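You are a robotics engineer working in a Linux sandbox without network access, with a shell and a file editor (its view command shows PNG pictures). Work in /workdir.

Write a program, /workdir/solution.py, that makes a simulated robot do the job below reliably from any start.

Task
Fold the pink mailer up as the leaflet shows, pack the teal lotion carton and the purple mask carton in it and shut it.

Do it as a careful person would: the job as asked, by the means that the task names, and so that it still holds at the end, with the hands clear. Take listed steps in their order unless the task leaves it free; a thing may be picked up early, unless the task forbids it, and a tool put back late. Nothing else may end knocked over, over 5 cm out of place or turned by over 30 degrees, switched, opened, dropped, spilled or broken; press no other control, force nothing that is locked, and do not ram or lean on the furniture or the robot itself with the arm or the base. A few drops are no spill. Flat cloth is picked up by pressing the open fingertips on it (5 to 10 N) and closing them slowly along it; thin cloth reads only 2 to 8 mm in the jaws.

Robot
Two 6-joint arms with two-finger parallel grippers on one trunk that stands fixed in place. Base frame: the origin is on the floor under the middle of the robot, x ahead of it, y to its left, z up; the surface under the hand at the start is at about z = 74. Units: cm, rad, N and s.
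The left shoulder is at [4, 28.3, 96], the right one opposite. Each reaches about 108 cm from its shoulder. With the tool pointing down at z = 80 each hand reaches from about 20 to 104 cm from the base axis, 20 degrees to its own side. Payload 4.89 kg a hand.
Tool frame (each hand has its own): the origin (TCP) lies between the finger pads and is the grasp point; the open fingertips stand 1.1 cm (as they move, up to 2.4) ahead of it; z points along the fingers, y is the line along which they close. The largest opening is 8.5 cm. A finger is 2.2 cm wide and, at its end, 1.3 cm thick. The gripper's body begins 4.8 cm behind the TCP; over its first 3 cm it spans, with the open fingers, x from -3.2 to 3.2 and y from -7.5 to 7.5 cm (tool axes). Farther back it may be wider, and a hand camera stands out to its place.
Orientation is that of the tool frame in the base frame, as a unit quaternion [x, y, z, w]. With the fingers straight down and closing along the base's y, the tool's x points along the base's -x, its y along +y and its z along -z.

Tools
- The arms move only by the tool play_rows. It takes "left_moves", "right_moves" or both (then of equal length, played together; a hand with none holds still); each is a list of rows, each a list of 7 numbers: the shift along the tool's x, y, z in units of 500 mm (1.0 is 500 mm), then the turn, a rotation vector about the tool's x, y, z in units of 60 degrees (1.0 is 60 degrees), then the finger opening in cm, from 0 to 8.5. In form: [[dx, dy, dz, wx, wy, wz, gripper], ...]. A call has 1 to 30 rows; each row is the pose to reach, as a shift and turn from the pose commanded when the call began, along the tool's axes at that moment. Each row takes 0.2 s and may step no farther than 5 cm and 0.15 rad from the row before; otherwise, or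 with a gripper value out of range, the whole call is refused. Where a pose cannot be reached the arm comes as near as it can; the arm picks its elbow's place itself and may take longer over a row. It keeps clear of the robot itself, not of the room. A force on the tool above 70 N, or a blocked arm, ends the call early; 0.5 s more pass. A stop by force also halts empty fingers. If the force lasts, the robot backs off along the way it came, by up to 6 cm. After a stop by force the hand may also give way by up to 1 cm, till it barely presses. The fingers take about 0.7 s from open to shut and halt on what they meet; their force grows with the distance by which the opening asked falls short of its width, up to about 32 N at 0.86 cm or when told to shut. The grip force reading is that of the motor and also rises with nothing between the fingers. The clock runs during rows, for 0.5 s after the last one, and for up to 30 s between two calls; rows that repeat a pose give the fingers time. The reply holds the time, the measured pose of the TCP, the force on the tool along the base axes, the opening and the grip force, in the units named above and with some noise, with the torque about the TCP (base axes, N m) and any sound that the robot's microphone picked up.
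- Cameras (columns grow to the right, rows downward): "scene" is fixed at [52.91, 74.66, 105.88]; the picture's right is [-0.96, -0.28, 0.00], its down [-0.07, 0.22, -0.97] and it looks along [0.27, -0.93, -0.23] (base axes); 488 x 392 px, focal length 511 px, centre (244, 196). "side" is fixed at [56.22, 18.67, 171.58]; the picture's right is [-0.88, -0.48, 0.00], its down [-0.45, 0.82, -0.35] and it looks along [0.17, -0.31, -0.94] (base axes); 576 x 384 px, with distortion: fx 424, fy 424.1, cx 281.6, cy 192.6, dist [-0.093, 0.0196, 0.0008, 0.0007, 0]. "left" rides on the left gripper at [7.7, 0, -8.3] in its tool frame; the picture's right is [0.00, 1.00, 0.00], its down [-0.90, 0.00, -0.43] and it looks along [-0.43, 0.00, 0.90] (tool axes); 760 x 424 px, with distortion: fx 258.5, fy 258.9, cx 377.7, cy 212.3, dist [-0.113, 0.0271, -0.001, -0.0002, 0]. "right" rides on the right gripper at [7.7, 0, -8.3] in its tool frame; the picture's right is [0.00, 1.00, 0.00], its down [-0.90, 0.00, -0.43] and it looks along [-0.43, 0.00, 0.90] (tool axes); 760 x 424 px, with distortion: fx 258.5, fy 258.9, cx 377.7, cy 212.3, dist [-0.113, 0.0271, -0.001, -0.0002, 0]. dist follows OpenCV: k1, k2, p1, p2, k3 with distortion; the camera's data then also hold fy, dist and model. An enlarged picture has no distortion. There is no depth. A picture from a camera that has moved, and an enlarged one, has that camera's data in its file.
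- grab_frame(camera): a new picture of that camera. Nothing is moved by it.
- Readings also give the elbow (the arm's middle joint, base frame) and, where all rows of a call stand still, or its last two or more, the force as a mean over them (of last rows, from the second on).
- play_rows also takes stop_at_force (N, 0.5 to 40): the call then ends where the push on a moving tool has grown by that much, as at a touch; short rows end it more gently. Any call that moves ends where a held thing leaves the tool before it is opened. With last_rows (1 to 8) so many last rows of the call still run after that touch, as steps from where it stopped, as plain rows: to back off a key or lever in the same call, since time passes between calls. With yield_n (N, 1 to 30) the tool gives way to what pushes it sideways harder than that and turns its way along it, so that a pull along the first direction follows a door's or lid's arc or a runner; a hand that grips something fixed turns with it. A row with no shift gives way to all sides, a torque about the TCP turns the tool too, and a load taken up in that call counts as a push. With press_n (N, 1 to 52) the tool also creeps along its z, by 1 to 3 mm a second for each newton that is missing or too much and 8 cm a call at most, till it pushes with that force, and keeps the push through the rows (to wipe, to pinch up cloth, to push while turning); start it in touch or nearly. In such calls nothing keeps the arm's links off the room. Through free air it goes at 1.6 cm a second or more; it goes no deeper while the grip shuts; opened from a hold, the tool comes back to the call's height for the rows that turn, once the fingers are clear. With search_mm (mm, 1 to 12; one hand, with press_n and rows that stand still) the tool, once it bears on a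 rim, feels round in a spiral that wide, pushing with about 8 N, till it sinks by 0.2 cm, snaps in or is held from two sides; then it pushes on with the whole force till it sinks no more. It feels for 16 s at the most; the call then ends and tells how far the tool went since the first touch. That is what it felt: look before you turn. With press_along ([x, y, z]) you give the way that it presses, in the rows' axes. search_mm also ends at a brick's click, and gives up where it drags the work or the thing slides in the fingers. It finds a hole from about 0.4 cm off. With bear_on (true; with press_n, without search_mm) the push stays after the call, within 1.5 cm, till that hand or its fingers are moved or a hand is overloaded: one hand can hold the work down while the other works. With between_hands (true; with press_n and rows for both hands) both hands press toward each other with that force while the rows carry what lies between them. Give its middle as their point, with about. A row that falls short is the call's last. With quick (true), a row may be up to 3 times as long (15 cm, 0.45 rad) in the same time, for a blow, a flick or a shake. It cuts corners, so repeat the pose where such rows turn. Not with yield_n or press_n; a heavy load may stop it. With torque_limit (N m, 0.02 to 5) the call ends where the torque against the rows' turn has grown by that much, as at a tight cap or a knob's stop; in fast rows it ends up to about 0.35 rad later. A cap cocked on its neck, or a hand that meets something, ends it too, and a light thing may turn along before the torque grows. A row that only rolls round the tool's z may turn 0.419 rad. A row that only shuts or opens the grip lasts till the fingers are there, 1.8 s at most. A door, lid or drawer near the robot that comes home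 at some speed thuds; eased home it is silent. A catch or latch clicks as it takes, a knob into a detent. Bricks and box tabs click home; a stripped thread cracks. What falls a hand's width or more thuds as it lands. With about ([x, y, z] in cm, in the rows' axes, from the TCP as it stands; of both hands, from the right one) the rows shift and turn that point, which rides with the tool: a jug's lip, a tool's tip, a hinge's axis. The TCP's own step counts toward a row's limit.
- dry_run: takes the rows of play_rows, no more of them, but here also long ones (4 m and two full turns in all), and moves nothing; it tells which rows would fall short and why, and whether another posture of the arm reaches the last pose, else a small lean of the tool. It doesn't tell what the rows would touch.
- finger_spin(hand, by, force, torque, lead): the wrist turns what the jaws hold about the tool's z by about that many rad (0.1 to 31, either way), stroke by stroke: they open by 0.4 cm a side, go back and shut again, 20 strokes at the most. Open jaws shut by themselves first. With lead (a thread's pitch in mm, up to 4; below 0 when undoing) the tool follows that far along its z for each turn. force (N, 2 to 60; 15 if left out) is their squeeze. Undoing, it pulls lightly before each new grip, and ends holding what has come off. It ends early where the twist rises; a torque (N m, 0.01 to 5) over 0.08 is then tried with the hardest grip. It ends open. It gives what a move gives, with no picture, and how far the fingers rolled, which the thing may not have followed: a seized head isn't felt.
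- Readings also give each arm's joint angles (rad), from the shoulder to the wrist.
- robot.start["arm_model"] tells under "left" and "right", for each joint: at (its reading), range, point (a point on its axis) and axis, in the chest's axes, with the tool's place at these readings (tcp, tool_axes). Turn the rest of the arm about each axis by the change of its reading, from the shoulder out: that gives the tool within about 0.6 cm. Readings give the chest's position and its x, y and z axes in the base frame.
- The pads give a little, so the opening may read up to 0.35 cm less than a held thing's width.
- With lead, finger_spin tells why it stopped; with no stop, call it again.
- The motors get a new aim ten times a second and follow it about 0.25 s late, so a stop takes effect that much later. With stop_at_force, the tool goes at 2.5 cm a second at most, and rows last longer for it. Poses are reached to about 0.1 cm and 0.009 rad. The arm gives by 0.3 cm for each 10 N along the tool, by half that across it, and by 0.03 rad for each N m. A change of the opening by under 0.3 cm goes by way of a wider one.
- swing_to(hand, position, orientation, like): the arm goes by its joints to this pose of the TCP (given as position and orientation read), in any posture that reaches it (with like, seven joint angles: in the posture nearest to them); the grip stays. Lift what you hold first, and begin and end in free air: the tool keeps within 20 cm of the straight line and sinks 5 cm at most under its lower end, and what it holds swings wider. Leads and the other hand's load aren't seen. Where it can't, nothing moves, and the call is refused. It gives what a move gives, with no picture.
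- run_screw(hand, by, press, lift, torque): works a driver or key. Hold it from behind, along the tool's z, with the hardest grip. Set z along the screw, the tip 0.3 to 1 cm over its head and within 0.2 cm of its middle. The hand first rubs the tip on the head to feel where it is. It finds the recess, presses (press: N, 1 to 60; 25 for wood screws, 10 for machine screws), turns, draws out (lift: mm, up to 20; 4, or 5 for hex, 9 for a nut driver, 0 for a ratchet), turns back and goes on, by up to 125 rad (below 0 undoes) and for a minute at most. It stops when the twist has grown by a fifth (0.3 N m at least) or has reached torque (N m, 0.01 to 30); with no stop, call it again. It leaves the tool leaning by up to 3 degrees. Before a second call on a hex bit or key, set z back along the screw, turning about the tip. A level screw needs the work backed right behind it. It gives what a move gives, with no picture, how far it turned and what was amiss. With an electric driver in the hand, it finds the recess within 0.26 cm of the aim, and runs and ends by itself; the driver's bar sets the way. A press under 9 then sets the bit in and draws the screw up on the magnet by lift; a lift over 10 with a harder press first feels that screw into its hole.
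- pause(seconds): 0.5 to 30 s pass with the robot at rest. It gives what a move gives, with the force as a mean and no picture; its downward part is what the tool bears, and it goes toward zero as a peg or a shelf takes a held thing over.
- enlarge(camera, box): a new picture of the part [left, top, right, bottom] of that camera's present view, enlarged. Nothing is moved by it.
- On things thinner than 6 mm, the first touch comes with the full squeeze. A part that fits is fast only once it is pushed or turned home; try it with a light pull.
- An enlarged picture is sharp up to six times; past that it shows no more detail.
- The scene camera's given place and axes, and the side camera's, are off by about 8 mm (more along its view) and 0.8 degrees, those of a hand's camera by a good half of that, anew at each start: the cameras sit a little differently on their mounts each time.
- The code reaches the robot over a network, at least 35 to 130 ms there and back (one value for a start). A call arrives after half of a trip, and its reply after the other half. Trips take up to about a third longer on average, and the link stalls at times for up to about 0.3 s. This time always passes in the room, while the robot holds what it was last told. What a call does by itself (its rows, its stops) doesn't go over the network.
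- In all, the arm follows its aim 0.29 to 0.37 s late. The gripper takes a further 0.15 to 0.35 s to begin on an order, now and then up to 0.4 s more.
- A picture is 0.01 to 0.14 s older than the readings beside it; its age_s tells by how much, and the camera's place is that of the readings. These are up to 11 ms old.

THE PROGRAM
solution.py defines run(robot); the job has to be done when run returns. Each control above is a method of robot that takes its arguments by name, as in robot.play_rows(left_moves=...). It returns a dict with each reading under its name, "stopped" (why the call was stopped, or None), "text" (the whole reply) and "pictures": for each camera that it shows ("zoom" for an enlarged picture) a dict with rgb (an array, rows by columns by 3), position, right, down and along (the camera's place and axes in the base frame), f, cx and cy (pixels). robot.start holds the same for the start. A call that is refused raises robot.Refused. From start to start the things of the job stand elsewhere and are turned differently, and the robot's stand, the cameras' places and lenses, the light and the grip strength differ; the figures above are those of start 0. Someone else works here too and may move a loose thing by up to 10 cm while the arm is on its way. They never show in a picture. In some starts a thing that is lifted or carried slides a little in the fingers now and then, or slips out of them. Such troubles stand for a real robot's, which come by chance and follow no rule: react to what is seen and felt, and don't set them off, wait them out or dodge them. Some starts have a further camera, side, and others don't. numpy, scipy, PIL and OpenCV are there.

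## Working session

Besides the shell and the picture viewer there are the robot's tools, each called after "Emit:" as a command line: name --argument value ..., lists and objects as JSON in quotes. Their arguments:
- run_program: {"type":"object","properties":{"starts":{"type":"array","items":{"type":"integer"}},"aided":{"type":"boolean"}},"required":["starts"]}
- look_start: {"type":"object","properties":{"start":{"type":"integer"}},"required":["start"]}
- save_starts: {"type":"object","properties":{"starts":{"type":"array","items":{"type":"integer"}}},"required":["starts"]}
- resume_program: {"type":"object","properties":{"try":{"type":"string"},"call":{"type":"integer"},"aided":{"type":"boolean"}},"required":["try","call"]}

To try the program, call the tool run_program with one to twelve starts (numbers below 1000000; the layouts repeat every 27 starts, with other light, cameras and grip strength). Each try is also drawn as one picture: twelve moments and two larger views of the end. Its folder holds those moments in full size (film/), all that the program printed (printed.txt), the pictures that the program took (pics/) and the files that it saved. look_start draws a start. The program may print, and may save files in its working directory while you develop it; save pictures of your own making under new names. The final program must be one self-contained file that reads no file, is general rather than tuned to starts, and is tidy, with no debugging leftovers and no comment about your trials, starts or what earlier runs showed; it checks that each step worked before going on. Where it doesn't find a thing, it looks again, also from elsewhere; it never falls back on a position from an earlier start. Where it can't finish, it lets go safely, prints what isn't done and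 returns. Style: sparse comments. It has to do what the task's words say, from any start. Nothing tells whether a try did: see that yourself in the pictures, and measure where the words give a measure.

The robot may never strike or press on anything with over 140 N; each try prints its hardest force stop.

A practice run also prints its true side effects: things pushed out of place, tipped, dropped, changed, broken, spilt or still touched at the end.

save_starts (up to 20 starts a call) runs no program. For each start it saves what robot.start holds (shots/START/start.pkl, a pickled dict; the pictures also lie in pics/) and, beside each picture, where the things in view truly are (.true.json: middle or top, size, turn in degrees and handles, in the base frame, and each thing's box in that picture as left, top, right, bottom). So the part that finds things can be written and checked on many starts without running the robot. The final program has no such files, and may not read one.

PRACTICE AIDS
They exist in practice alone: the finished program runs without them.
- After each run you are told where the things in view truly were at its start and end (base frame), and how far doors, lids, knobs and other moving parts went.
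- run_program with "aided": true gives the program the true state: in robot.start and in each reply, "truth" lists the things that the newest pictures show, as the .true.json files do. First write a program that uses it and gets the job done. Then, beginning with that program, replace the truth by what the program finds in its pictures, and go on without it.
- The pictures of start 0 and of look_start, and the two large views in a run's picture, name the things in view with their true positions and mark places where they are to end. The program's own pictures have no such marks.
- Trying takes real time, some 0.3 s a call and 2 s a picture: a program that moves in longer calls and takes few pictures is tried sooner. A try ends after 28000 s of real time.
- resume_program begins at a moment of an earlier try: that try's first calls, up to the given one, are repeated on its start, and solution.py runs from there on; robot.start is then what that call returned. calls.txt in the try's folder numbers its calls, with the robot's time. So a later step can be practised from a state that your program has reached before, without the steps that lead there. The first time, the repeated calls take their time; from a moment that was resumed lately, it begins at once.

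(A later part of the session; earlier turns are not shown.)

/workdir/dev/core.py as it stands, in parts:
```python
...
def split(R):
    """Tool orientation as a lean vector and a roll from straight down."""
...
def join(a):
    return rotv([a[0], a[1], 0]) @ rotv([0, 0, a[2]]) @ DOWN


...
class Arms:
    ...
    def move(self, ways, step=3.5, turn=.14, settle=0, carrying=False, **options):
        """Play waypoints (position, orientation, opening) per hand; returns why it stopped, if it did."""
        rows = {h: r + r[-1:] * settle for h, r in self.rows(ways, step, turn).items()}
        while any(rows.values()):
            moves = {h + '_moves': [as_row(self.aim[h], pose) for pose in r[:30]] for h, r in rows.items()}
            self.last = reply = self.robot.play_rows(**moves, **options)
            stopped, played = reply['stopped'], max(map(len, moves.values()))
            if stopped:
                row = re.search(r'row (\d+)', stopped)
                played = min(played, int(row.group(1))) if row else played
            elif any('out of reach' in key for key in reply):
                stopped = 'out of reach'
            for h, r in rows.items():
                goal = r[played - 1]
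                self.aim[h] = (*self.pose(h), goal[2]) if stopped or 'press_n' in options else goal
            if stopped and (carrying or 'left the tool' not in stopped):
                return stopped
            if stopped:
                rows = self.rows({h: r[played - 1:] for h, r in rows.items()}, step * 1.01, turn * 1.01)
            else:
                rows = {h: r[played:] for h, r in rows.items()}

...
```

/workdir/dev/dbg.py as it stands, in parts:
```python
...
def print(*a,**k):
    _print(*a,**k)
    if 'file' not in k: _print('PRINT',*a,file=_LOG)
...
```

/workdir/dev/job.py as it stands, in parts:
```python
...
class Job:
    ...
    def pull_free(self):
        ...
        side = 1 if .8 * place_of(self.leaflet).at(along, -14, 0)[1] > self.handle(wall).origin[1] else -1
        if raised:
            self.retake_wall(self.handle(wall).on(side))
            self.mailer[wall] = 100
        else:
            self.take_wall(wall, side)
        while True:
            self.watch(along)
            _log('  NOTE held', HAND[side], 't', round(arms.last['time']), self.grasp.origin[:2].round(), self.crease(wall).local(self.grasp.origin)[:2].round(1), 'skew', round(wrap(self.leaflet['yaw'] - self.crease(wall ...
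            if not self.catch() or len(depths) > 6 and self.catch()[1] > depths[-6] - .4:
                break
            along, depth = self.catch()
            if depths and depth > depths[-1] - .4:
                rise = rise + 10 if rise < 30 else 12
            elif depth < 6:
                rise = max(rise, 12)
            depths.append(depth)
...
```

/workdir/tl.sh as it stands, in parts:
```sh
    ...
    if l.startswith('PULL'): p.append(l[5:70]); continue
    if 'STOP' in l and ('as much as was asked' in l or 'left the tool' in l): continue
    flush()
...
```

Emit:
run_program --starts '[0,4,6,13,14,17,18,23]' --aided true

```text
start 0: the program crashed; ended at 431 s after 265 calls; force stops 0; side effects: care box front is still touched; care leaflet is still touched; picture: runs/062_start0/film.png
truly, at the start (base frame, cm): pink mailer middle [77.7, -6.1, 74.3], turned -59.0 degrees; teal lotion carton middle [76.9, 20.4, 74.9], turned -165.0 degrees; pink mailer inside top [78.0, -5.9, 74.4], turned -59.0 degrees; purple mask carton middle [69.4, -35.1, 74.9], turned -21.0 degrees; pink mailer left inner wall middle [68.1, 9.8, 74.1], turned to 0.0 degrees (shut 90.0, open 0.0); pink mailer left wall top middle [69.8, 6.9, 74.1], turned to 0.1 degrees (shut 90.0, open 0.0); pink mailer right front ear middle [76.4, -19.5, 74.4], turned to -0.0 degrees (shut 90.0, open 0.0); pink mailer left outer wall middle [71.5, 4.0, 74.1], turned to 0.7 degrees (shut 90.0, open 0.0); pink mailer front wall middle [70.7, -10.4, 74.3], turned to 0.0 degrees (shut 90.0, open 0.0); pink mailer left front ear middle [65.2, -1.1, 74.2], turned to 0.9 degrees (shut 90.0, open 0.0); pink mailer left back ear middle [79.0, 7.2, 74.2], turned to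 0.9 degrees (shut 90.0, open 0.0); teal colour bowl middle [70.3, -53.0, 76.6], turned 20.0 degrees; pink mailer right outer wall middle [83.9, -16.3, 74.4], turned to -0.6 degrees (shut 90.0, open 0.0); pink mailer right wall top middle [85.6, -19.2, 74.4], turned to -0.2 degrees (shut 90.0, open 0.0); pink mailer right inner wall middle [87.3, -22.0, 74.4], turned to -0.1 degrees (shut 90.0, open 0.0); clamp bar middle [78.0, 44.8, 75.4], turned 0.0 degrees
truly, at the end (base frame, cm): pink mailer middle [57.9, 0.2, 85.9], turned -102.0 degrees; teal lotion carton middle [76.9, 20.4, 74.9], turned -165.0 degrees; pink mailer inside top [58.3, 0.1, 85.8], turned -102.0 degrees; purple mask carton middle [69.4, -35.1, 74.9], turned -21.0 degrees; pink mailer front wall middle [54.5, 0.6, 91.0], turned to 84.9 degrees (shut 90.0, open 0.0); pink mailer tuck flap middle [79.4, -3.7, 76.6], turned to 20.1 degrees (shut 90.0, open 0.0); pink mailer left front ear middle [56.6, 11.1, 91.5], turned to 0.5 degrees (shut 90.0, open 0.0); pink mailer left outer wall middle [60.3, 11.8, 86.5], turned to 0.3 degrees (shut 90.0, open 0.0); pink mailer lid middle [72.3, -2.4, 78.8], turned to 1.8 degrees (shut 90.0, open 0.0); pink mailer left lid wing middle [74.3, 7.3, 79.4], turned to 0.6 degrees (shut 90.0, open 0.0); pink mailer right front ear middle [52.3, -9.9, 90.3], turned to -0.8 degrees (shut 90.0, open 0.0); pink mailer left wall top middle [61.0, 15.1, 86.7], turned to 0.0 degrees (shut 90.0, open 0.0); pink mailer back wall middle [65.2, -1.1, 82.2], turned to 1.2 degrees (shut 90.0, open 0.0); pink mailer right outer wall middle [55.5, -11.5, 85.2], turned to -0.4 degrees (shut 90.0, open 0.0); pink mailer left back ear middle [67.2, 9.4, 82.8], turned to 0.7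 degrees (shut 90.0, open 0.0); mailer leaflet middle [101.2, -1.7, 88.2], turned -140.0 degrees
truly, parts that move: pink mailer left inner wall turns from 90 (shut) to 0 (open) degrees: 0 at the start, -0.1 to 0 on the way, -0 at the end; pink mailer left wall top turns from 90 (shut) to 0 (open) degrees: 0.1 at the start, -0.2 to 0.1 on the way, 0 at the end; pink mailer right front ear turns from 90 (shut) to 0 (open) degrees: -0 at the start, -1.5 to -0 on the way, -0.8 at the end; pink mailer left outer wall turns from 90 (shut) to 0 (open) degrees: 0.7 at the start, -1.1 to 1.7 on the way, 0.3 at the end; pink mailer front wall turns from 90 (shut) to 0 (open) degrees: 0 at the start, 0 to 116.8 on the way, 84.9 at the end; pink mailer left front ear turns from 90 (shut) to 0 (open) degrees: 0.9 at the start, 0.5 to 0.9 on the way, 0.5 at the end; pink mailer left back ear turns from 90 (shut) to 0 (open) degrees: 0.9 at the start, 0.3 to 2.7 on the way, 0.7 at the end; pink mailer right outer wall turns from 90 (shut) to 0 (open) degrees: -0.6 at the start, -1.8 to 2.3 on the way, -0.4 at the end
call limit

start 4: the program crashed; ended at 432 s after 268 calls; force stops 1, the hardest at 70 N; side effects: care box right back ear is still touched; care box left inner is still touched; care leaflet is still touched; picture: runs/062_start4/film.png
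truly, at the start (base frame, cm): pink mailer middle [73.4, -2.7, 74.2], turned -25.0 degrees; teal lotion carton middle [73.1, 35.2, 74.9], turned -97.0 degrees; pink mailer inside top [73.6, -2.4, 74.4], turned -25.0 degrees; purple mask carton middle [79.9, -31.2, 74.9], turned 82.0 degrees; pink mailer left lid wing middle [71.4, 16.2, 74.3], turned to -0.0 degrees (shut 90.0, open 0.0); pink mailer left back ear middle [67.2, 9.2, 74.3], turned to -0.0 degrees (shut 90.0, open 0.0); pink mailer left inner wall middle [56.7, 5.2, 74.3], turned to 0.0 degrees (shut 90.0, open 0.0); pink mailer left wall top middle [59.6, 3.8, 74.2], turned to 0.1 degrees (shut 90.0, open 0.0); pink mailer left outer wall middle [62.7, 2.4, 74.2], turned to 0.1 degrees (shut 90.0, open 0.0); pink mailer lid middle [80.4, 12.0, 74.3], turned to -0.5 degrees (shut 90.0, open 0.0); pink mailer back wall middle [77.0, 4.7, 74.3], turned to -1.1 degrees (shut 90.0, open 0.0); pink mailer front wall middle [69.9, -10.1, 74.2], turned to 1.1 degrees (shut 90.0, open 0.0); pink mailer tuck flap middle [83.7, 18.9, 74.2], turned to 0.0 degrees (shut 90.0, open 0.0); pink mailer left front ear middle [60.3, -5.4, 74.2], turned to 0.2 degrees (shut 90.0, open 0.0); clamp bar middle [73.0, 44.8, 75.4], turned 0.0 degrees; pink mailer right front ear middle [79.7, -14.6, 74.2], turned to 0.2 degrees (shut 90.0, open 0.0)
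truly, at the end (base frame, cm): pink mailer middle [71.7, -22.1, 84.1], turned 18.0 degrees; teal lotion carton middle [73.1, 35.2, 74.9], turned -97.0 degrees; pink mailer inside top [71.6, -21.7, 84.3], turned 18.0 degrees; purple mask carton middle [80.4, -35.5, 74.9], turned 89.0 degrees; pink mailer left inner wall middle [59.2, -26.0, 93.3], turned to 91.0 degrees (shut 90.0, open 0.0); pink mailer left wall top middle [58.4, -26.3, 90.4], turned to -2.2 degrees (shut 90.0, open 0.0); pink mailer right wall top middle [85.1, -17.9, 78.2], turned to 26.1 degrees (shut 90.0, open 0.0); pink mailer right outer wall middle [82.1, -18.8, 79.4], turned to 1.5 degrees (shut 90.0, open 0.0); pink mailer left outer wall middle [61.3, -25.4, 89.0], turned to 0.1 degrees (shut 90.0, open 0.0); pink mailer right inner wall middle [88.1, -16.9, 78.9], turned to 9.8 degrees (shut 90.0, open 0.0); pink mailer right back ear middle [78.5, -11.5, 79.5], turned to -7.2 degrees (shut 90.0, open 0.0); pink mailer left back ear middle [59.9, -17.4, 88.5], turned to 0.2 degrees (shut 90.0, open 0.0); pink mailer left front ear middle [64.8, -32.7, 88.6], turned to 0.3 degrees (shut 90.0, open 0.0); pink mailer right front ear middle [83.5, -26.8, 79.8], turned to 1.4 degrees (shut 90.0, open 0.0); pink mailer right lid wing middle [75.4, -3.9, 80.0], turned to 1.4 degrees (shut 90.0, open 0.0); pink mailer back wall middle [69.2, -14.3, 84.1], turned to -0.7 degrees (shut 90.0, open 0.0)
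truly, parts that move: pink mailer left lid wing turns from 90 (shut) to 0 (open) degrees: -0 at the start, -0 to 0.4 on the way, 0.3 at the end; pink mailer left back ear turns from 90 (shut) to 0 (open) degrees: -0 at the start, -0 to 0.4 on the way, 0.2 at the end; pink mailer left inner wall turns from 90 (shut) to 0 (open) degrees: 0 at the start, 0 to 162.7 on the way, 91 at the end; pink mailer left wall top turns from 90 (shut) to 0 (open) degrees: 0.1 at the start, -46 to 12.9 on the way, -2.2 at the end; pink mailer left outer wall turns from 90 (shut) to 0 (open) degrees: 0.1 at the start, -15.9 to 7.8 on the way, 0.1 at the end; pink mailer lid turns from 90 (shut) to 0 (open) degrees: -0.5 at the start, -0.7 to 0.3 on the way, -0 at the end; pink mailer back wall turns from 90 (shut) to 0 (open) degrees: -1.1 at the start, -1.4 to 0.1 on the way, -0.7 at the end; pink mailer front wall turns from 90 (shut) to 0 (open) degrees: 1.1 at the start, 0 to 1.3 on the way, 0 at the end
free the blank from the leaflet: the card is not between the fingers
free the blank from the leaflet: a move was stopped: out of reach
call limit

start 6: the program ran to its end; ended at 337 s after 200 calls; force stops 0; side effects: none; picture: runs/062_start6/film.png
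truly, at the start (base frame, cm): pink mailer middle [69.4, -6.4, 74.2], turned -95.0 degrees; teal lotion carton middle [64.9, 23.5, 74.9], turned 62.0 degrees; pink mailer inside top [69.8, -6.4, 74.4], turned -95.0 degrees; purple mask carton middle [83.8, -29.3, 74.9], turned 132.0 degrees; clamp bar middle [73.0, 39.8, 75.4], turned 0.0 degrees; pink mailer left inner wall middle [71.0, 12.1, 74.3], turned to -0.2 degrees (shut 90.0, open 0.0); clamp bar middle [73.0, 44.0, 75.4], turned 0.0 degrees; bar rest middle [73.0, 44.0, 74.5], turned 0.0 degrees; pink mailer left wall top middle [70.7, 8.8, 74.3], turned to -0.2 degrees (shut 90.0, open 0.0); clamp bar middle [73.0, 48.2, 75.4], turned 0.0 degrees; pink mailer left outer wall middle [70.5, 5.5, 74.3], turned to -0.4 degrees (shut 90.0, open 0.0); pink mailer left front ear middle [62.3, 5.0, 74.3], turned to -0.1 degrees (shut 90.0, open 0.0); pink mailer left back ear middle [78.4, 3.6, 74.3], turned to -0.0 degrees (shut 90.0, open 0.0); pink mailer right front ear middle [60.5, -16.4, 74.2], turned to 1.0 degrees (shut 90.0, open 0.0); pink mailer right wall top middle [68.1, -21.6, 74.1], turned to 0.1 degrees (shut 90.0, open 0.0); pink mailer right inner wall middle [67.8, -24.9, 74.1], turned to 0.1 degrees (shut 90.0, open 0.0)
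truly, at the end (base frame, cm): pink mailer middle [66.3, -11.8, 74.2], turned -97.0 degrees; teal lotion carton middle [64.7, 23.8, 74.9], turned 59.0 degrees; pink mailer inside top [66.7, -11.8, 74.3], turned -97.0 degrees; purple mask carton middle [86.7, -31.2, 74.9], turned 130.0 degrees; pink mailer right front ear middle [58.5, -21.6, 76.7], turned to 0.2 degrees (shut 90.0, open 0.0); pink mailer front wall middle [59.8, -11.0, 76.8], turned to 62.4 degrees (shut 90.0, open 0.0)
truly, parts that move: pink mailer left inner wall turns from 90 (shut) to 0 (open) degrees: -0.2 at the start, -0.2 to 1.1 on the way, 0.7 at the end; pink mailer left wall top turns from 90 (shut) to 0 (open) degrees: -0.2 at the start, -0.2 to 0.9 on the way, 0.9 at the end; pink mailer left outer wall turns from 90 (shut) to 0 (open) degrees: -0.4 at the start, -2.4 to 0.1 on the way, -0.1 at the end; pink mailer left front ear turns from 90 (shut) to 0 (open) degrees: -0.1 at the start, -0.1 to -0.1 on the way, -0.1 at the end; pink mailer left back ear turns from 90 (shut) to 0 (open) degrees: -0 at the start, -0.1 to 0.3 on the way, 0.1 at the end; pink mailer right front ear turns from 90 (shut) to 0 (open) degrees: 1 at the start, 0.2 to 1 on the way, 0.2 at the end; pink mailer right wall top turns from 90 (shut) to 0 (open) degrees: 0.1 at the start, -0.3 to 0.2 on the way, 0.1 at the end; pink mailer right inner wall turns from 90 (shut) to 0 (open) degrees: 0.1 at the start, 0.1 to 0.2 on the way, 0.2 at the end
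free the blank from the leaflet: the blank and the stand are not both seen
free the blank from the leaflet: the blank and the stand are not both seen
free the blank from the leaflet: a move was stopped: out of reach
fold the back wall up: the leaflet is not seen
free the blank from the leaflet: a move was stopped: out of reach
free the blank from the leaflet: a move was stopped: out of reach
free the blank from the leaflet: a move was stopped: out of reach
Stopped: could not free the blank from the leaflet. Not done: fold the back wall up.

start 13: the program crashed; ended at 432 s after 261 calls; force stops 0; side effects: care box front is still touched; care leaflet is still touched; picture: runs/062_start13/film.png
truly, at the start (base frame, cm): pink mailer middle [77.7, 0.1, 74.2], turned -127.0 degrees; teal lotion carton middle [69.3, 29.1, 74.9], turned -63.0 degrees; pink mailer inside top [78.0, -0.1, 74.4], turned -127.0 degrees; purple mask carton middle [77.3, -27.7, 74.9], turned -30.0 degrees; pink mailer left front ear middle [77.7, 13.6, 74.2], turned to -0.0 degrees (shut 90.0, open 0.0); clamp bar middle [73.0, 54.8, 75.4], turned 0.0 degrees; teal colour bowl middle [65.3, -43.0, 76.6], turned 20.0 degrees; tint tray middle [67.5, -69.0, 76.6], turned -90.0 degrees; pink mailer front wall middle [71.1, 5.1, 74.2], turned to 0.1 degrees (shut 90.0, open 0.0); clamp bar middle [73.0, 59.0, 75.4], turned 0.0 degrees; bar rest middle [73.0, 59.0, 74.5], turned 0.0 degrees; pink mailer left wall top middle [86.9, 12.3, 74.2], turned to 0.2 degrees (shut 90.0, open 0.0); pink mailer left inner wall middle [88.9, 14.9, 74.2], turned to 0.4 degrees (shut 90.0, open 0.0); pink mailer left outer wall middle [84.8, 9.6, 74.2], turned to -0.7 degrees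 (shut 90.0, open 0.0)
truly, at the end (base frame, cm): pink mailer middle [59.1, -9.2, 77.4], turned -111.0 degrees; teal lotion carton middle [69.3, 29.1, 74.9], turned -63.0 degrees; pink mailer inside top [59.5, -9.4, 77.5], turned -111.0 degrees; purple mask carton middle [78.6, -29.9, 74.9], turned -21.0 degrees; pink mailer front wall middle [54.8, -7.6, 81.3], turned to 88.0 degrees (shut 90.0, open 0.0); pink mailer left lid wing middle [77.6, -5.7, 75.1], turned to -0.4 degrees (shut 90.0, open 0.0); pink mailer left front ear middle [58.6, 2.5, 81.1], turned to 0.2 degrees (shut 90.0, open 0.0); pink mailer lid middle [74.1, -15.0, 75.3], turned to 9.0 degrees (shut 90.0, open 0.0); pink mailer tuck flap middle [81.2, -17.7, 75.5], turned to 7.9 degrees (shut 90.0, open 0.0); pink mailer left outer wall middle [63.3, 1.9, 77.2], turned to 0.2 degrees (shut 90.0, open 0.0); pink mailer left back ear middle [70.3, -2.0, 75.8], turned to 0.1 degrees (shut 90.0, open 0.0); pink mailer left wall top middle [64.5, 5.0, 77.2], turned to 0.1 degrees (shut 90.0, open 0.0); pink mailer right front ear middle [51.0, -17.6, 81.4], turned to 0.3 degrees (shut 90.0, open 0.0); pink mailer back wall middle [66.6, -12.1, 75.9], turned to 0.9 degrees (shut 90.0, open 0.0); pink mailer right outer wall middle [54.9, -20.4, 77.5], turned to -0.1 degrees (shut 90.0, open 0.0); pink mailer left inner wall middle [65.7, 8.1, 77.2], turned to 0.3 degrees (shut 90.0, open 0.0)
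truly, parts that move: pink mailer left front ear turns from 90 (shut) to 0 (open) degrees: -0 at the start, -0.2 to 0.3 on the way, 0.2 at the end; pink mailer front wall turns from 90 (shut) to 0 (open) degrees: 0.1 at the start, 0 to 100.3 on the way, 88 at the end; pink mailer left wall top turns from 90 (shut) to 0 (open) degrees: 0.2 at the start, 0.1 to 0.8 on the way, 0.1 at the end; pink mailer left inner wall turns from 90 (shut) to 0 (open) degrees: 0.4 at the start, 0 to 1 on the way, 0.3 at the end; pink mailer left outer wall turns from 90 (shut) to 0 (open) degrees: -0.7 at the start, -1.6 to 0.2 on the way, 0.2 at the end; pink mailer right inner wall turns from 90 (shut) to 0 (open) degrees: 0.1 at the start, 0.1 to 0.1 on the way, 0.1 at the end; pink mailer right wall top turns from 90 (shut) to 0 (open) degrees: 0.2 at the start, 0 to 0.2 on the way, 0 at the end; pink mailer right outer wall turns from 90 (shut) to 0 (open) degrees: -0.1 at the start, -1.1 to 0.3 on the way, -0.1 at the end
call limit

start 14: the program ran to its end; ended at 314 s after 204 calls; force stops 1, the hardest at 70 N; side effects: none; picture: runs/062_start14/film.png
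truly, at the start (base frame, cm): pink mailer middle [81.1, 16.7, 74.2], turned 160.0 degrees; teal lotion carton middle [88.4, 36.0, 74.9], turned -43.0 degrees; pink mailer inside top [80.9, 16.3, 74.3], turned 160.0 degrees; purple mask carton middle [98.8, -16.2, 74.9], turned -4.0 degrees; pink mailer right inner wall middle [63.6, 23.1, 74.2], turned to -0.0 degrees (shut 90.0, open 0.0); pink mailer right wall top middle [66.7, 22.0, 74.2], turned to -0.0 degrees (shut 90.0, open 0.0); pink mailer right front ear middle [73.8, 27.9, 74.2], turned to -0.0 degrees (shut 90.0, open 0.0); pink mailer right outer wall middle [69.9, 20.8, 74.2], turned to -0.0 degrees (shut 90.0, open 0.0); pink mailer right back ear middle [68.2, 12.8, 74.2], turned to 0.1 degrees (shut 90.0, open 0.0); pink mailer front wall middle [83.9, 24.3, 74.2], turned to -0.2 degrees (shut 90.0, open 0.0); clamp bar middle [83.0, 59.8, 75.4], turned 0.0 degrees; pink mailer right lid wing middle [66.1, 4.9, 74.2], turned to 0.1 degrees (shut 90.0, open 0.0)
truly, at the end (base frame, cm): pink mailer middle [49.7, 30.3, 65.8], turned -179.0 degrees; teal lotion carton middle [70.4, 51.0, 74.9], turned -150.0 degrees; pink mailer inside top [49.6, 29.9, 65.9], turned -179.0 degrees; purple mask carton middle [98.8, -16.2, 74.9], turned -4.0 degrees; mailer leaflet middle [77.9, 23.1, 87.5], turned -89.0 degrees; pink mailer left inner wall middle [65.8, 30.6, 74.5], turned to -11.1 degrees (shut 90.0, open 0.0); pink mailer left wall top middle [62.6, 30.5, 74.0], turned to -11.0 degrees (shut 90.0, open 0.0); pink mailer left front ear middle [58.0, 38.5, 72.4], turned to 12.4 degrees (shut 90.0, open 0.0); pink mailer left outer wall middle [59.6, 30.5, 72.4], turned to -6.3 degrees (shut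 90.0, open 0.0); pink mailer left back ear middle [58.7, 22.4, 72.0], turned to 0.3 degrees (shut 90.0, open 0.0); teal colour bowl middle [75.3, -38.0, 76.6], turned 20.0 degrees; pink mailer left lid wing middle [58.3, 14.2, 71.3], turned to 0.7 degrees (shut 90.0, open 0.0); pink mailer front wall middle [49.5, 38.4, 65.8], turned to -0.1 degrees (shut 90.0, open 0.0); pink mailer back wall middle [49.9, 22.1, 65.7], turned to -1.1 degrees (shut 90.0, open 0.0); clamp bar middle [83.0, 59.8, 75.4], turned 0.0 degrees; pink colour bowl middle [92.3, -39.0, 76.6], turned -20.0 degrees
truly, parts that move: pink mailer right inner wall turns from 90 (shut) to 0 (open) degrees: -0 at the start, -0.1 to 96.8 on the way, 53.7 at the end; pink mailer right wall top turns from 90 (shut) to 0 (open) degrees: -0 at the start, -0.1 to 17.4 on the way, 6.3 at the end; pink mailer right front ear turns from 90 (shut) to 0 (open) degrees: -0 at the start, -0.5 to 1.4 on the way, 0.1 at the end; pink mailer right outer wall turns from 90 (shut) to 0 (open) degrees: -0 at the start, -6.2 to 9.7 on the way, -0 at the end; pink mailer right back ear turns from 90 (shut) to 0 (open) degrees: 0.1 at the start, 0.1 to 0.8 on the way, 0.5 at the end; pink mailer front wall turns from 90 (shut) to 0 (open) degrees: -0.2 at the start, -0.8 to 2.6 on the way, -0.1 at the end; pink mailer right lid wing turns from 90 (shut) to 0 (open) degrees: 0.1 at the start, 0.1 to 0.6 on the way, 0.5 at the end; pink mailer tuck flap turns from 90 (shut) to 0 (open) degrees: 0 at the start, -0.1 to 0.4 on the way, 0.3 at the end
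free the blank from the leaflet: the card is not between the fingers
fold the back wall up: the mailer is not found in the shape expected
Stopped: the mailer is not found in the shape expected. Not done: fold the back wall up.

start 17: the program crashed; ended at 432 s after 269 calls; force stops 0; side effects: care box front is still touched; care leaflet is still touched; picture: runs/062_start17/film.png
truly, at the start (base frame, cm): pink mailer middle [79.0, 14.4, 74.3], turned -81.0 degrees; teal lotion carton middle [70.0, 39.8, 74.9], turned -93.0 degrees; pink mailer inside top [79.4, 14.5, 74.4], turned -81.0 degrees; purple mask carton middle [67.3, -12.7, 74.9], turned -46.0 degrees; pink mailer left inner wall middle [76.1, 32.8, 74.3], turned to -0.0 degrees (shut 90.0, open 0.0); pink mailer left front ear middle [69.4, 23.8, 74.2], turned to -0.0 degrees (shut 90.0, open 0.0); pink mailer left wall top middle [76.6, 29.5, 74.3], turned to -0.1 degrees (shut 90.0, open 0.0); clamp bar middle [78.0, 59.8, 75.4], turned 0.0 degrees; pink mailer right front ear middle [72.6, 2.5, 74.2], turned to 0.1 degrees (shut 90.0, open 0.0); pink mailer left outer wall middle [77.1, 26.2, 74.3], turned to -0.4 degrees (shut 90.0, open 0.0); clamp bar middle [78.0, 64.0, 75.4], turned 0.0 degrees; bar rest middle [78.0, 64.0, 74.5], turned 0.0 degrees; clamp bar middle [78.0, 68.2, 75.4], turned 0.0 degrees; pink mailer front wall middle [70.9, 13.1, 74.2], turned to 0.0 degrees (shut 90.0, open 0.0); pink mailer right inner wall middle [81.8, -4.0, 74.2], turned to -0.0 degrees (shut 90.0, open 0.0); pink mailer right wall top middle [81.3, -0.7, 74.2], turned to -0.0 degrees (shut 90.0, open 0.0)
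truly, at the end (base frame, cm): pink mailer middle [60.7, 18.9, 79.2], turned -91.0 degrees; teal lotion carton middle [72.6, 46.8, 74.9], turned 165.0 degrees; pink mailer inside top [61.1, 18.9, 79.2], turned -91.0 degrees; purple mask carton middle [70.0, -26.0, 74.9], turned 0.0 degrees; pink mailer front wall middle [56.2, 19.0, 83.2], turned to 88.7 degrees (shut 90.0, open 0.0); pink mailer tuck flap middle [84.2, 18.5, 75.2], turned to 9.5 degrees (shut 90.0, open 0.0); pink mailer right front ear middle [56.0, 8.2, 83.1], turned to 0.3 degrees (shut 90.0, open 0.0); pink mailer lid middle [76.6, 18.6, 76.1], turned to 1.5 degrees (shut 90.0, open 0.0); pink mailer right outer wall middle [60.4, 7.0, 79.2], turned to 0.1 degrees (shut 90.0, open 0.0); pink mailer right lid wing middle [76.4, 8.7, 76.1], turned to 0.5 degrees (shut 90.0, open 0.0); pink mailer right wall top middle [60.4, 3.6, 79.2], turned to 0.1 degrees (shut 90.0, open 0.0); pink mailer back wall middle [68.7, 18.7, 77.5], turned to 1.3 degrees (shut 90.0, open 0.0); pink mailer left front ear middle [56.3, 29.7, 83.2], turned to -1.0 degrees (shut 90.0, open 0.0); pink mailer right back ear middle [68.3, 8.0, 77.5], turned to 0.0 degrees (shut 90.0, open 0.0); pink mailer left lid wing middle [76.8, 28.5, 76.1], turned to 0.9 degrees (shut 90.0, open 0.0); pink mailer right inner wall middle [60.3, 0.3, 79.2], turned to 0.2 degrees (shut 90.0, open 0.0)
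truly, parts that move: pink mailer left inner wall turns from 90 (shut) to 0 (open) degrees: -0 at the start, -0 to 5.7 on the way, 0.6 at the end; pink mailer left front ear turns from 90 (shut) to 0 (open) degrees: -0 at the start, -2.3 to 0.9 on the way, -1 at the end; pink mailer left wall top turns from 90 (shut) to 0 (open) degrees: -0.1 at the start, -0.1 to 6.7 on the way, 0.4 at the end; pink mailer right front ear turns from 90 (shut) to 0 (open) degrees: 0.1 at the start, 0.1 to 0.4 on the way, 0.3 at the end; pink mailer left outer wall turns from 90 (shut) to 0 (open) degrees: -0.4 at the start, -1.4 to 3 on the way, -1.4 at the end; pink mailer front wall turns from 90 (shut) to 0 (open) degrees: 0 at the start, 0 to 102.8 on the way, 88.7 at the end; pink mailer right inner wall turns from 90 (shut) to 0 (open) degrees: -0 at the start, -0 to 0.5 on the way, 0.2 at the end; pink mailer right wall top turns from 90 (shut) to 0 (open) degrees: -0 at the start, -0 to 0.3 on the way, 0.1 at the end
free the blank from the leaflet: a move was stopped: out of reach
call limit

start 18: the program crashed; ended at 431 s after 280 calls; force stops 0; side effects: care box left inner is still touched; care leaflet is still touched; picture: runs/062_start18/film.png
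truly, at the start (base frame, cm): pink mailer middle [79.7, -14.8, 74.3], turned -17.0 degrees; teal lotion carton middle [72.8, 18.6, 74.9], turned -29.0 degrees; pink mailer inside top [79.8, -14.4, 74.4], turned -17.0 degrees; purple mask carton middle [70.1, -33.6, 74.9], turned -5.0 degrees; pink mailer left lid wing middle [75.0, 3.6, 74.5], turned to -0.0 degrees (shut 90.0, open 0.0); pink mailer left inner wall middle [61.9, -9.4, 74.3], turned to -0.0 degrees (shut 90.0, open 0.0); pink mailer left back ear middle [71.8, -4.0, 74.4], turned to -0.0 degrees (shut 90.0, open 0.0); pink mailer left wall top middle [65.1, -10.4, 74.3], turned to -0.0 degrees (shut 90.0, open 0.0); teal colour bowl middle [65.3, -48.0, 76.6], turned 20.0 degrees; pink mailer left front ear middle [67.1, -19.4, 74.2], turned to 0.0 degrees (shut 90.0, open 0.0); pink mailer left outer wall middle [68.3, -11.4, 74.3], turned to -0.0 degrees (shut 90.0, open 0.0); pink mailer front wall middle [77.3, -22.6, 74.2], turned to 0.6 degrees (shut 90.0, open 0.0); pink mailer lid middle [84.4, 0.7, 74.5], turned to -0.0 degrees (shut 90.0, open 0.0); pink mailer tuck flap middle [86.7, 8.0, 74.5], turned to -0.0 degrees (shut 90.0, open 0.0); pink mailer back wall middle [82.1, -7.0, 74.4], turned to -0.4 degrees (shut 90.0, open 0.0); pink colour bowl middle [82.3, -49.0, 76.6], turned -20.0 degrees
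truly, at the end (base frame, cm): pink mailer middle [58.6, -20.8, 81.5], turned -8.0 degrees; teal lotion carton middle [72.8, 18.6, 74.9], turned -29.0 degrees; pink mailer inside top [58.7, -20.4, 81.6], turned -8.0 degrees; purple mask carton middle [70.1, -33.7, 74.9], turned -4.0 degrees; pink mailer left inner wall middle [44.6, -18.9, 89.1], turned to 80.1 degrees (shut 90.0, open 0.0); pink mailer left wall top middle [44.2, -18.8, 86.0], turned to 6.0 degrees (shut 90.0, open 0.0); pink mailer right inner wall middle [76.4, -23.3, 76.6], turned to 9.8 degrees (shut 90.0, open 0.0); pink mailer left outer wall middle [47.4, -19.2, 85.0], turned to 0.2 degrees (shut 90.0, open 0.0); pink mailer right wall top middle [73.1, -22.8, 77.0], turned to 2.0 degrees (shut 90.0, open 0.0); pink mailer right outer wall middle [69.9, -22.4, 77.9], turned to 0.4 degrees (shut 90.0, open 0.0); pink mailer right back ear middle [70.0, -14.3, 78.5], turned to 1.3 degrees (shut 90.0, open 0.0); pink mailer left front ear middle [47.3, -27.4, 84.5], turned to 0.5 degrees (shut 90.0, open 0.0); pink mailer left back ear middle [49.6, -11.4, 84.8], turned to 0.2 degrees (shut 90.0, open 0.0); pink mailer right front ear middle [67.6, -30.2, 78.1], turned to 0.9 degrees (shut 90.0, open 0.0); pink mailer right lid wing middle [70.4, -6.0, 78.9], turned to 1.3 degrees (shut 90.0, open 0.0); mailer leaflet middle [92.7, -10.8, 88.4], turned -114.0 degrees
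truly, parts that move: pink mailer left lid wing turns from 90 (shut) to 0 (open) degrees: -0 at the start, -0.1 to 0.2 on the way, 0.1 at the end; pink mailer left inner wall turns from 90 (shut) to 0 (open) degrees: -0 at the start, -0 to 100 on the way, 80.1 at the end; pink mailer left back ear turns from 90 (shut) to 0 (open) degrees: -0 at the start, -0 to 0.3 on the way, 0.2 at the end; pink mailer left wall top turns from 90 (shut) to 0 (open) degrees: -0 at the start, -0 to 19.1 on the way, 6 at the end; pink mailer left front ear turns from 90 (shut) to 0 (open) degrees: 0 at the start, 0 to 1.4 on the way, 0.5 at the end; pink mailer left outer wall turns from 90 (shut) to 0 (open) degrees: -0 at the start, -1.1 to 7.1 on the way, 0.2 at the end; pink mailer front wall turns from 90 (shut) to 0 (open) degrees: 0.6 at the start, 0.1 to 1.3 on the way, 0.1 at the end; pink mailer lid turns from 90 (shut) to 0 (open) degrees: -0 at the start, -0.4 to 1.8 on the way, 0.1 at the end
free the blank from the leaflet: a move was stopped: out of reach
call limit

start 23: the program ran to its end; ended at 276 s after 174 calls; force stops 0; side effects: care box on the floor; picture: runs/062_start23/film.png
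truly, at the start (base frame, cm): pink mailer middle [80.5, 20.6, 74.3], turned -137.0 degrees; teal lotion carton middle [70.3, 46.1, 74.9], turned 68.0 degrees; pink mailer inside top [80.8, 20.3, 74.5], turned -137.0 degrees; purple mask carton middle [67.7, -4.5, 74.9], turned -128.0 degrees; clamp bar middle [73.0, 54.8, 75.4], turned 0.0 degrees; pink mailer right inner wall middle [66.8, 8.0, 74.2], turned to 0.1 degrees (shut 90.0, open 0.0); clamp bar middle [73.0, 59.0, 75.4], turned 0.0 degrees; bar rest middle [73.0, 59.0, 74.5], turned 0.0 degrees; pink mailer right wall top middle [69.2, 10.2, 74.2], turned to 0.1 degrees (shut 90.0, open 0.0); pink mailer front wall middle [75.0, 26.6, 74.3], turned to 0.0 degrees (shut 90.0, open 0.0); clamp bar middle [73.0, 63.2, 75.4], turned 0.0 degrees; pink mailer right front ear middle [67.1, 19.2, 74.2], turned to 1.1 degrees (shut 90.0, open 0.0); pink mailer right outer wall middle [71.7, 12.5, 74.2], turned to 1.0 degrees (shut 90.0, open 0.0); pink mailer left front ear middle [82.9, 33.8, 74.5], turned to -0.0 degrees (shut 90.0, open 0.0); pink mailer right back ear middle [78.0, 7.3, 74.2], turned to 1.2 degrees (shut 90.0, open 0.0); pink mailer right lid wing middle [84.2, 1.9, 74.2], turned to 0.7 degrees (shut 90.0, open 0.0)
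truly, at the end (base frame, cm): pink mailer middle [45.5, 22.4, 3.4], turned -45.0 degrees; teal lotion carton middle [69.2, 48.5, 74.9], turned 52.0 degrees; pink mailer inside top [45.2, 22.1, 3.2], turned -45.0 degrees; purple mask carton middle [64.8, -10.0, 74.9], turned 180.0 degrees; teal colour bowl middle [65.3, -43.0, 76.6], turned 20.0 degrees; mailer leaflet middle [82.0, 26.5, 87.3], turned -44.0 degrees; clamp bar middle [73.0, 54.8, 75.4], turned 0.0 degrees; pink colour bowl middle [82.3, -44.0, 76.6], turned -20.0 degrees
truly, parts that move: pink mailer right inner wall turns from 90 (shut) to 0 (open) degrees: 0.1 at the start, -0 to 0.2 on the way, -0 at the end; pink mailer right wall top turns from 90 (shut) to 0 (open) degrees: 0.1 at the start, -0.1 to 0.7 on the way, -0.1 at the end; pink mailer front wall turns from 90 (shut) to 0 (open) degrees: 0 at the start, 0 to 100.6 on the way, 99.6 at the end; pink mailer right front ear turns from 90 (shut) to 0 (open) degrees: 1.1 at the start, 0.3 to 1.4 on the way, 0.3 at the end; pink mailer right outer wall turns from 90 (shut) to 0 (open) degrees: 1 at the start, -0.8 to 1.5 on the way, -0.5 at the end; pink mailer left front ear turns from 90 (shut) to 0 (open) degrees: -0 at the start, -0 to 0.8 on the way, 0.6 at the end; pink mailer right back ear turns from 90 (shut) to 0 (open) degrees: 1.2 at the start, 0.1 to 1.7 on the way, 0.9 at the end; pink mailer right lid wing turns from 90 (shut) to 0 (open) degrees: 0.7 at the start, -0.5 to 1 on the way, -0.3 at the end
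fold the back wall up: the mailer is not found in the shape expected
Stopped: the mailer is not found in the shape expected. Not done: fold the back wall up.
```

```bash
cd /workdir && cat > rl.sh <<'X'
#!/bin/bash
# rl.sh RUN starts... -> one line per strain round: slip/force per stroke
r=$1; shift; for s in "$@"; do echo == $s; python3 - runs/${r}_start$s/log.txt <<'E'
import sys,re,os
p=[]; leaf=''
for l in open(sys.argv[1]):
    l=' '.join(l.split())
    if l.startswith('PULL'): p.append(l.split()); continue
    if p and not l.startswith('#'):
        k=p if len(p)<=12 else p[:8]+p[8:-2:3]+p[-2:]
        print('    ',len(p),' '.join(f"{q[2]}/{q[3][1:].split(',')[0]}" for q in k),'|',*p[-1][3:7]); p=[]
    if l.startswith('LEAF'): leaf=re.sub(r'^LEAF (True)? ?\[.*?\] ','',l)
    elif l.startswith('NOTE held'): print(l[10:],'L',leaf)
    elif l.startswith('NOTE'): print(l[5:],leaf if 'draw' in l else '')
    elif l.startswith('PRINT'): print(l[:110])
    elif 'STOP' in l and 'as much as was asked' not in l and 'left the tool' not in l: print('  ',' '.join(l.split()[:3]),l[l.index('STOP'):][:80])
E
done
X
./rl.sh 062 0 6 4 14 23 | cut -c1-190 | awk '/^==/{n=0} n++<14'
```

```text
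== 0
draw front 14.4 [100.23 -0.57] -88.5 [-2.5 3.5]
draw front -1.0 [84.21 0.83] -85.5 [-2.4 3.8]
right t 68 [61. -8.] [ 1.4 -0.2] skew -27 [ 4.5 28.1] rise 12 grip 16.7 L [86.63 1.56] -86.1 [-2.4 3.8]
     17 0.4/8 1.2/8 1.7/13 2.6/9 3.2/11 4.3/2 4.9/6 5.8/2 6.1/10 8.5/2 10.4/5 11.3/2 12.1/4 | P4,5,5 g0.48 M-0.0 A-2
right t 120 [52. -8.] [-0.6 -0.3] skew -64 [ 9.6 24.3] rise 12 grip 27.0 L [88.38 7.84] -126.7 [17.1 2.8]
     11 1.0/3 1.9/5 2.8/6 3.9/5 4.6/9 5.9/4 6.4/12 8.0/3 8.4/13 10.0/3 10.6/9 | P9,7,9 g0.74 M-0.5 A-2
right t 160 [44. -5.] [-2.9 0.8] skew -59 [12. 23.3] rise 12 grip 28.5 L [83.84 4.05] -130.1 [20.7 1.1]
regrip 
     8 0.8/6 1.7/7 2.9/4 3.9/4 4.8/6 5.8/6 6.1/17 7.1/9 | P9,2,5 g1.35 M-0.4 A-2
right t 203 [ 46. -10.] [ 3.3 -0.1] skew -35 [ 2.4 28. ] rise 12 grip 27.2 L [81.11 13.40] -114.5 [18.6 5.1]
regrip 
     21 0.3/12 0.6/20 0.9/24 1.2/24 1.2/29 1.4/27 1.4/31 1.7/27 1.7/31 2.2/27 2.2/33 2.8/27 3.2/24 3.1/31 | P31,13,20 g0.64 M-1.3 A-11
right t 275 [53. -1.] [-2.8 0.1] skew -35 [ 3.1 28.3] rise 22 grip 27.1 L [91.22 11.98] -120.9 [19.6 4.5]
== 6
draw front 9.8 [93.45 2.59] -78.0 [5.8 2. ]
draw front -0.2 [82.54 0.59] -80.9 [5.3 2.8]
left t 59 [56. 0.] [-1.7 -0.1] skew 30 [-4.8 28.6] rise 12 grip 27.7 L [82.93 0.01] -78.6 [5.9 3.2]
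     11 1.0/8 1.9/8 2.7/12 3.5/15 5.2/4 4.9/26 7.2/3 7.9/8 9.2/2 10.0/6 11.2/3 | P3,-2,3 g0.73 M0.2 A-1
left t 97 [48. -2.] [-0.5 -0.1] skew 61 [-9. 24.5] rise 12 grip 28.1 L [86.06 -11.35] -43.7 [-16.8 3.1]
     11 0.9/6 2.0/5 3.0/4 3.8/7 5.0/4 5.6/12 7.0/5 7.5/13 9.0/4 9.7/10 11.1/3 | P3,-2,4 g0.73 M0.3 A-1
left t 138 [46. -6.] [0.6 0.3] skew 72 [-8.4 24.5] rise 22 grip 28.7 L [87.54 -7.87] -25.4 [-18.1 4.1]
     3 1.2/0 2.2/0 3.1/1 | P1,-1,2 g0.33 M-0.0 A-2
PRINT free the blank from the leaflet: the blank and the stand are not both seen
PRINT free the blank from the leaflet: the blank and the stand are not both seen
PRINT free the blank from the leaflet: a move was stopped: out of reach
PRINT fold the back wall up: the leaflet is not seen
PRINT free the blank from the leaflet: a move was stopped: out of reach
== 4
draw left inner 5.3 [92.63 -15.94] -88.8 [-7.4 3.2]
   #14 t29 slide:1200 STOP stopped in row 14 (right hand): the force on the tool passed its limit at 7
draw left inner 2.6 [89.54 -15.86] -85.7 [-7.2 4.7]
draw left inner -1.8 [85.54 -15.48] -83.8 [-7.4 5. ]
left t 79 [56. -1.] [-2. 0.1] skew 21 [-1.8 32.4] rise 12 grip 16.1 L [87.86 -16.56] -83.2 [-7.5 5.3]
     21 0.3/8 0.7/14 1.0/19 1.0/24 1.4/20 1.0/31 1.4/22 1.5/25 2.1/16 2.4/28 3.4/17 3.3/31 3.5/31 4.2/18 | P18,-5,13 g0.55 M0.6 A-4
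left t 133 [54. -4.] [-1.6 0.2] skew 27 [-1.7 33.2] rise 12 grip 28.2 L [88.55 -16.65] -72.1 [-7.6 4.8]
     6 0.5/16 1.1/22 1.9/25 2.4/31 3.2/30 3.5/36 | P36,-14,20 g1.67 M1.6 A-7
left t 163 [53. -8.] [-1.5 0.4] skew 26 [-1.7 33.3] rise 12 grip 27.8 L [88.39 -17.26] -68.3 [-8.2 4.6]
PRINT free the blank from the leaflet: the card is not between the fingers
left t 192 [ 54. -10.] [-2.2 -0.1] skew 28 [-1.7 33.1] rise 12 grip 28.1 L [91.20 -16.52] -60.9 [-7.9 4.9]
     2 0.7/11 1.0/23 | P23,-6,10 g0.33 M0.9 A-5
PRINT free the blank from the leaflet: a move was stopped: out of reach
== 14
draw right inner 2.9 [99.31 12.43] -98.5 [0.3 3.7]
draw right inner 0.8 [95.20 12.07] -99.4 [0.1 4.6]
draw right inner -1.8 [92.01 11.72] -98.8 [-0. 5.]
left t 75 [66. 23.] [-1.9 -0.4] skew 16 [-1.8 32.4] rise 12 grip 35.7 L [95.30 9.59] -98.7 [0.3 5.3]
   #71 t119 strain:1058 STOP stopped in row 8 (right hand): the force on the tool passed its limit at 70
     14 0.5/16 1.1/24 2.3/21 3.1/24 4.1/24 4.8/29 5.4/33 5.7/39 6.1/41 6.9/44 7.4/39 9.2/15 | P15,-6,8 g0.50 M0.3 A-2
left t 130 [53. 23.] [-1.1 0.4] skew 29 [-1.7 33.1] rise 12 grip 36.0 L [83.21 10.74] -83.8 [-0.3 4.9]
     15 0.8/13 1.4/19 1.7/30 2.2/34 2.8/30 3.2/33 4.4/19 5.6/15 7.4/2 9.9/10 12.0/9 13.4/2 | P2,-2,2 g0.98 M0.1 A-2
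left t 185 [40. 22.] [-1.1 1.2] skew 36 [-2.2 33.7] rise 22 grip 36.2 L [75.27 5.67] -69.5 [-9.7 4.2]
     14 0.8/9 1.4/16 2.7/11 2.9/24 4.4/13 4.7/23 6.4/9 6.5/23 8.0/11 10.2/16 11.7/1 11.9/14 | P14,-12,13 g0.96 M0.8 A-8
left t 236 [35. 20.] [-2.1 1.9] skew 39 [-2.4 34.3] rise 22 grip 36.0 L [72.73 8.93] -57.6 [-9.8 3.5]
PRINT free the blank from the leaflet: the card is not between the fingers
PRINT fold the back wall up: the mailer is not found in the shape expected
== 23
draw front 30.2 [103.52 6.98] -87.2 [-7.9 0.9]
draw front 13.6 [85.86 7.99] -87.7 [-7.5 1.5]
draw front 0.9 [77.09 10.37] -74.9 [-7.7 2.5]
draw front -2.3 [74.92 11.07] -70.9 [-7.8 3.1]
left t 122 [56. 30.] [-1.5 0.2] skew 70 [-10.2 22.8] rise 12 grip 14.5 L [79.76 11.05] -69.9 [-8. 2.9]
     13 0.5/4 0.7/15 2.0/0 2.2/12 3.5/0 3.8/12 5.0/0 5.4/11 6.6/0 9.0/5 10.1/1 | P1,-1,1 g0.76 M0.2 A-1
left t 163 [45. 30.] [-1.5 0.1] skew 73 [-11. 23.2] rise 12 grip 14.8 L [73.23 13.83] -59.0 [-9.3 2. ]
     14 0.6/2 1.1/9 2.2/2 2.5/12 3.8/-0 3.9/15 5.2/1 5.0/18 6.4/1 8.4/8 9.6/-0 10.6/0 | P0,-1,1 g0.28 M0.0 A-0
left t 206 [40. 29.] [-0.4 0.4] skew 83 None rise 12 grip 14.7 L [75.84 20.18] -43.2 None
PRINT fold the back wall up: the mailer is not found in the shape expected
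PRINT Stopped: the mailer is not found in the shape expected. Not done: fold the back wall up.
```

```bash
cd /workdir && ./rl.sh 062 13 17 18 | cut -c1-190 | awk '/^==/{n=0} n++<17'; grep PULL runs/062_start0/log.txt | head -9 | cut -c8-70 | tr '\n' '|'
```

```text
== 13
draw front 20.5 [97.28 9.89] -90.0 [16.9 5.1]
draw front 3.0 [80.35 4.99] -102.9 [16.8 5.2]
draw front -2.5 [74.68 4.69] -105.5 [17. 5.3]
left t 79 [56. 5.] [-1.8 -0.1] skew 34 [-6. 24.7] rise 12 grip 16.9 L [79.43 3.86] -107.9 [16.8 5.8]
     21 0.3/9 -0.0/27 0.8/15 0.4/31 1.1/18 0.5/34 1.3/19 0.6/36 1.3/21 0.9/34 1.6/20 1.2/34 1.3/35 2.1/18 | P18,0,11 g0.28 M0.8 A-4
left t 130 [54. 3.] [-0.1 -0. ] skew 30 [-6. 24.8] rise 12 grip 19.3 L [80.14 5.37] -105.7 [16.9 5.9]
regrip 
     10 0.5/8 0.3/26 1.0/18 0.8/30 1.2/25 1.1/31 1.5/24 1.2/33 1.6/25 1.4/30 | P30,-14,16 g1.33 M0.9 A-9
left t 170 [54. 2.] [-1.5 -0.1] skew 27 [-5.8 24.8] rise 22 grip 19.7 L [79.34 6.81] -100.3 [17. 6.1]
     21 0.7/3 1.1/12 1.8/9 1.9/18 2.5/14 2.4/22 2.7/20 2.8/22 3.0/20 3.3/23 3.8/20 3.8/20 3.8/19 4.0/16 | P16,-3,12 g0.39 M0.9 A-9
left t 226 [53. 0.] [ 0.5 -0.4] skew 23 [-5.9 25. ] rise 32 grip 18.8 L [80.49 8.37] -100.2 [17.2 6.1]
regrip 
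     21 0.0/11 -0.1/21 0.5/14 0.2/25 0.4/20 0.0/29 0.5/18 0.0/29 0.5/18 0.0/28 0.3/20 0.1/27 0.2/27 0.6/19 | P19,1,2 g0.37 M-0.5 A-3
left t 285 [54. 1.] [-3.1 -0.3] skew 21 [-5.8 25.1] rise 12 grip 19.1 L [80.11 8.25] -98.0 [17.4 6.1]
     21 0.3/7 0.4/15 0.8/13 0.5/24 0.8/19 0.6/24 0.9/19 0.6/25 0.8/21 0.5/25 0.8/19 0.5/25 0.5/25 0.6/21 | P21,3,7 g0.31 M-0.6 A-7
left t 341 [54. -0.] [-3.2 -0.5] skew 18 [-5.6 24.8] rise 22 grip 19.5 L [80.26 8.23] -97.9 [17.4 6.5]
== 17
draw front 14.2 [95.19 -0.41] -102.5 [-14.5 7.7]
draw front -0.8 [82.38 3.04] -88.4 [-14.4 7.7]
right t 104 [61. 10.] [1.6 0. ] skew -22 [ 3.6 24.2] rise 2 grip 35.8 L [84.13 4.13] -87.7 [-14.4 7.7]
     21 0.1/24 0.5/32 0.2/50 0.8/41 0.2/58 0.6/47 0.3/56 0.9/44 0.4/56 1.1/44 0.5/59 1.1/46 1.2/45 0.7/57 | P57,16,22 g0.43 M-1.7 A-2
right t 161 [60. 12.] [1.6 0. ] skew -21 [ 3.7 24.6] rise 2 grip 35.7 L [82.83 3.36] -94.0 [-14.3 7.3]
     21 0.3/20 0.7/30 0.5/45 0.9/42 0.6/53 1.0/45 0.7/53 1.2/44 0.9/53 1.4/44 1.1/55 1.5/47 1.5/47 1.3/54 | P54,19,25 g0.40 M-1.4 A-9
right t 214 [59. 14.] [ 1.6 -0.1] skew -21 [ 3.9 24.9] rise 12 grip 36.3 L [81.43 2.97] -99.0 [-14.2 7. ]
     21 0.7/13 1.0/24 1.2/37 1.5/40 1.4/45 1.7/43 1.6/48 1.7/46 1.7/48 2.1/44 2.1/47 2.4/46 2.4/48 2.5/47 | P47,16,26 g0.37 M-0.9 A-14
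PRINT free the blank from the leaflet: a move was stopped: out of reach
left t 292 [61. 20.] [ 0.9 -0.1] skew -20 [ 4.1 25.3] rise 2 grip 38.7 L [81.40 3.12] -111.4 [-14.3 6.5]
     21 0.4/18 1.2/22 1.2/38 1.7/39 1.9/44 2.1/46 2.0/51 2.2/49 2.1/52 2.5/50 2.5/53 2.7/50 2.7/50 2.6/54 | P54,20,16 g0.54 M-2.1 A-2
left t 351 [53. 21.] [ 1.2 -0.2] skew -18 [ 4.5 25.5] rise 2 grip 39.1 L [73.85 2.87] -111.6 [-14. 6.1]
     21 0.4/19 1.0/24 1.1/39 1.7/38 1.8/46 2.1/45 2.2/47 2.4/47 2.5/49 4.4/24 4.7/49 5.3/46 5.5/47 5.3/53 | P53,16,16 g0.43 M-2.1 A-3
left t 408 [51. 22.] [0.7 0. ] skew -11 [ 5. 29.] rise 2 grip 38.7 L [75.71 -0.19] -104.5 [-16.4 2.7]
regrip 
== 18
draw left inner 10.5 [98.66 -3.22] -87.8 [14.3 2.4]
draw left inner -0.6 [87.55 -2.71] -86.2 [14.1 2.4]
left t 60 [ 56. -10.] [-1.9 -0.2] skew 18 [-2.6 34.2] rise 12 grip 18.5 L [88.33 -2.97] -86.6 [14.8 3.3]
     21 0.2/13 -0.1/30 0.4/22 0.2/31 0.6/26 0.2/36 0.4/29 0.2/34 0.4/29 0.4/34 0.4/30 0.3/34 0.5/31 0.5/30 | P30,4,6 g0.43 M-0.8 A-5
left t 114 [ 55. -13.] [-2. -0.1] skew 11 [-2.7 34.1] rise 12 grip 18.7 L [88.85 -4.08] -90.3 [14.6 3.2]
     21 0.3/12 0.4/21 0.8/20 0.6/30 0.7/29 0.8/29 0.6/33 0.8/28 0.7/32 0.6/31 0.5/32 0.7/27 0.7/29 0.5/32 | P32,7,11 g0.60 M-0.9 A-10
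left t 168 [ 55. -13.] [-2. -0.1] skew 8 [-2.6 34.2] rise 22 grip 18.7 L [89.79 -3.96] -93.4 [14.7 3.1]
     2 0.4/9 0.8/15 | P15,-3,14 g0.33 M0.3 A-9
left t 188 [ 55. -13.] [-1.9 0.2] skew 6 [-2.6 34. ] rise 32 grip 18.8 L [89.31 -2.74] -92.9 [14.7 3.3]
     21 0.1/15 0.3/22 0.2/30 0.4/28 0.2/34 0.4/29 0.3/33 0.5/29 0.3/35 0.7/27 0.3/36 0.6/29 0.7/28 0.4/35 | P35,9,9 g0.60 M-1.0 A-6
left t 245 [ 55. -13.] [-1.6 0.2] skew 2 [-2.7 34.1] rise 12 grip 18.3 L [90.94 -3.63] -99.4 [14.6 3. ]
     21 0.1/13 0.5/18 0.4/27 0.7/24 0.5/30 0.9/25 0.5/33 0.7/29 0.4/34 0.5/27 0.4/32 0.5/27 0.6/25 0.4/32 | P32,9,12 g0.68 M-1.0 A-11
left t 300 [ 55. -13.] [-1.8 0.4] skew -4 [ 1.4 33.8] rise 22 grip 18.9 L [92.11 -3.72] -104.5 [18.7 3.4]
regrip 
PRINT free the blank from the leaflet: a move was stopped: out of reach
right t 339 [ 54. -15.] [1. 0.] skew -4 [ 1.3 33.5] rise 12 grip 29.1 L [91.84 -3.72] -105.5 [18.7 3.8]
0 0.4 P8,2,5 g0.32 M0.0 A-2 |2 1.2 P8,1,3 g0.76 M0.2 A-2 |-14 1.7 P13,6,7 g0.68 M-0.3 A-3 |2 2.6 P9,4,6 g1.00 M-0.0 A-2 |-14 3.2 P11,8,7 g0.89 M-0.3 A-3 |2 4.3 P2,2,2 g0.97 M-0.1 A-1 |-14 4.9 P6,6,6 g0.50 M-0.4 A-2 |2 5.8 P2,2,3 g0.68 M-0.3 A-1 |-14 6.1 P10,7,9 g0.64 M-0.4 A-2 |
```

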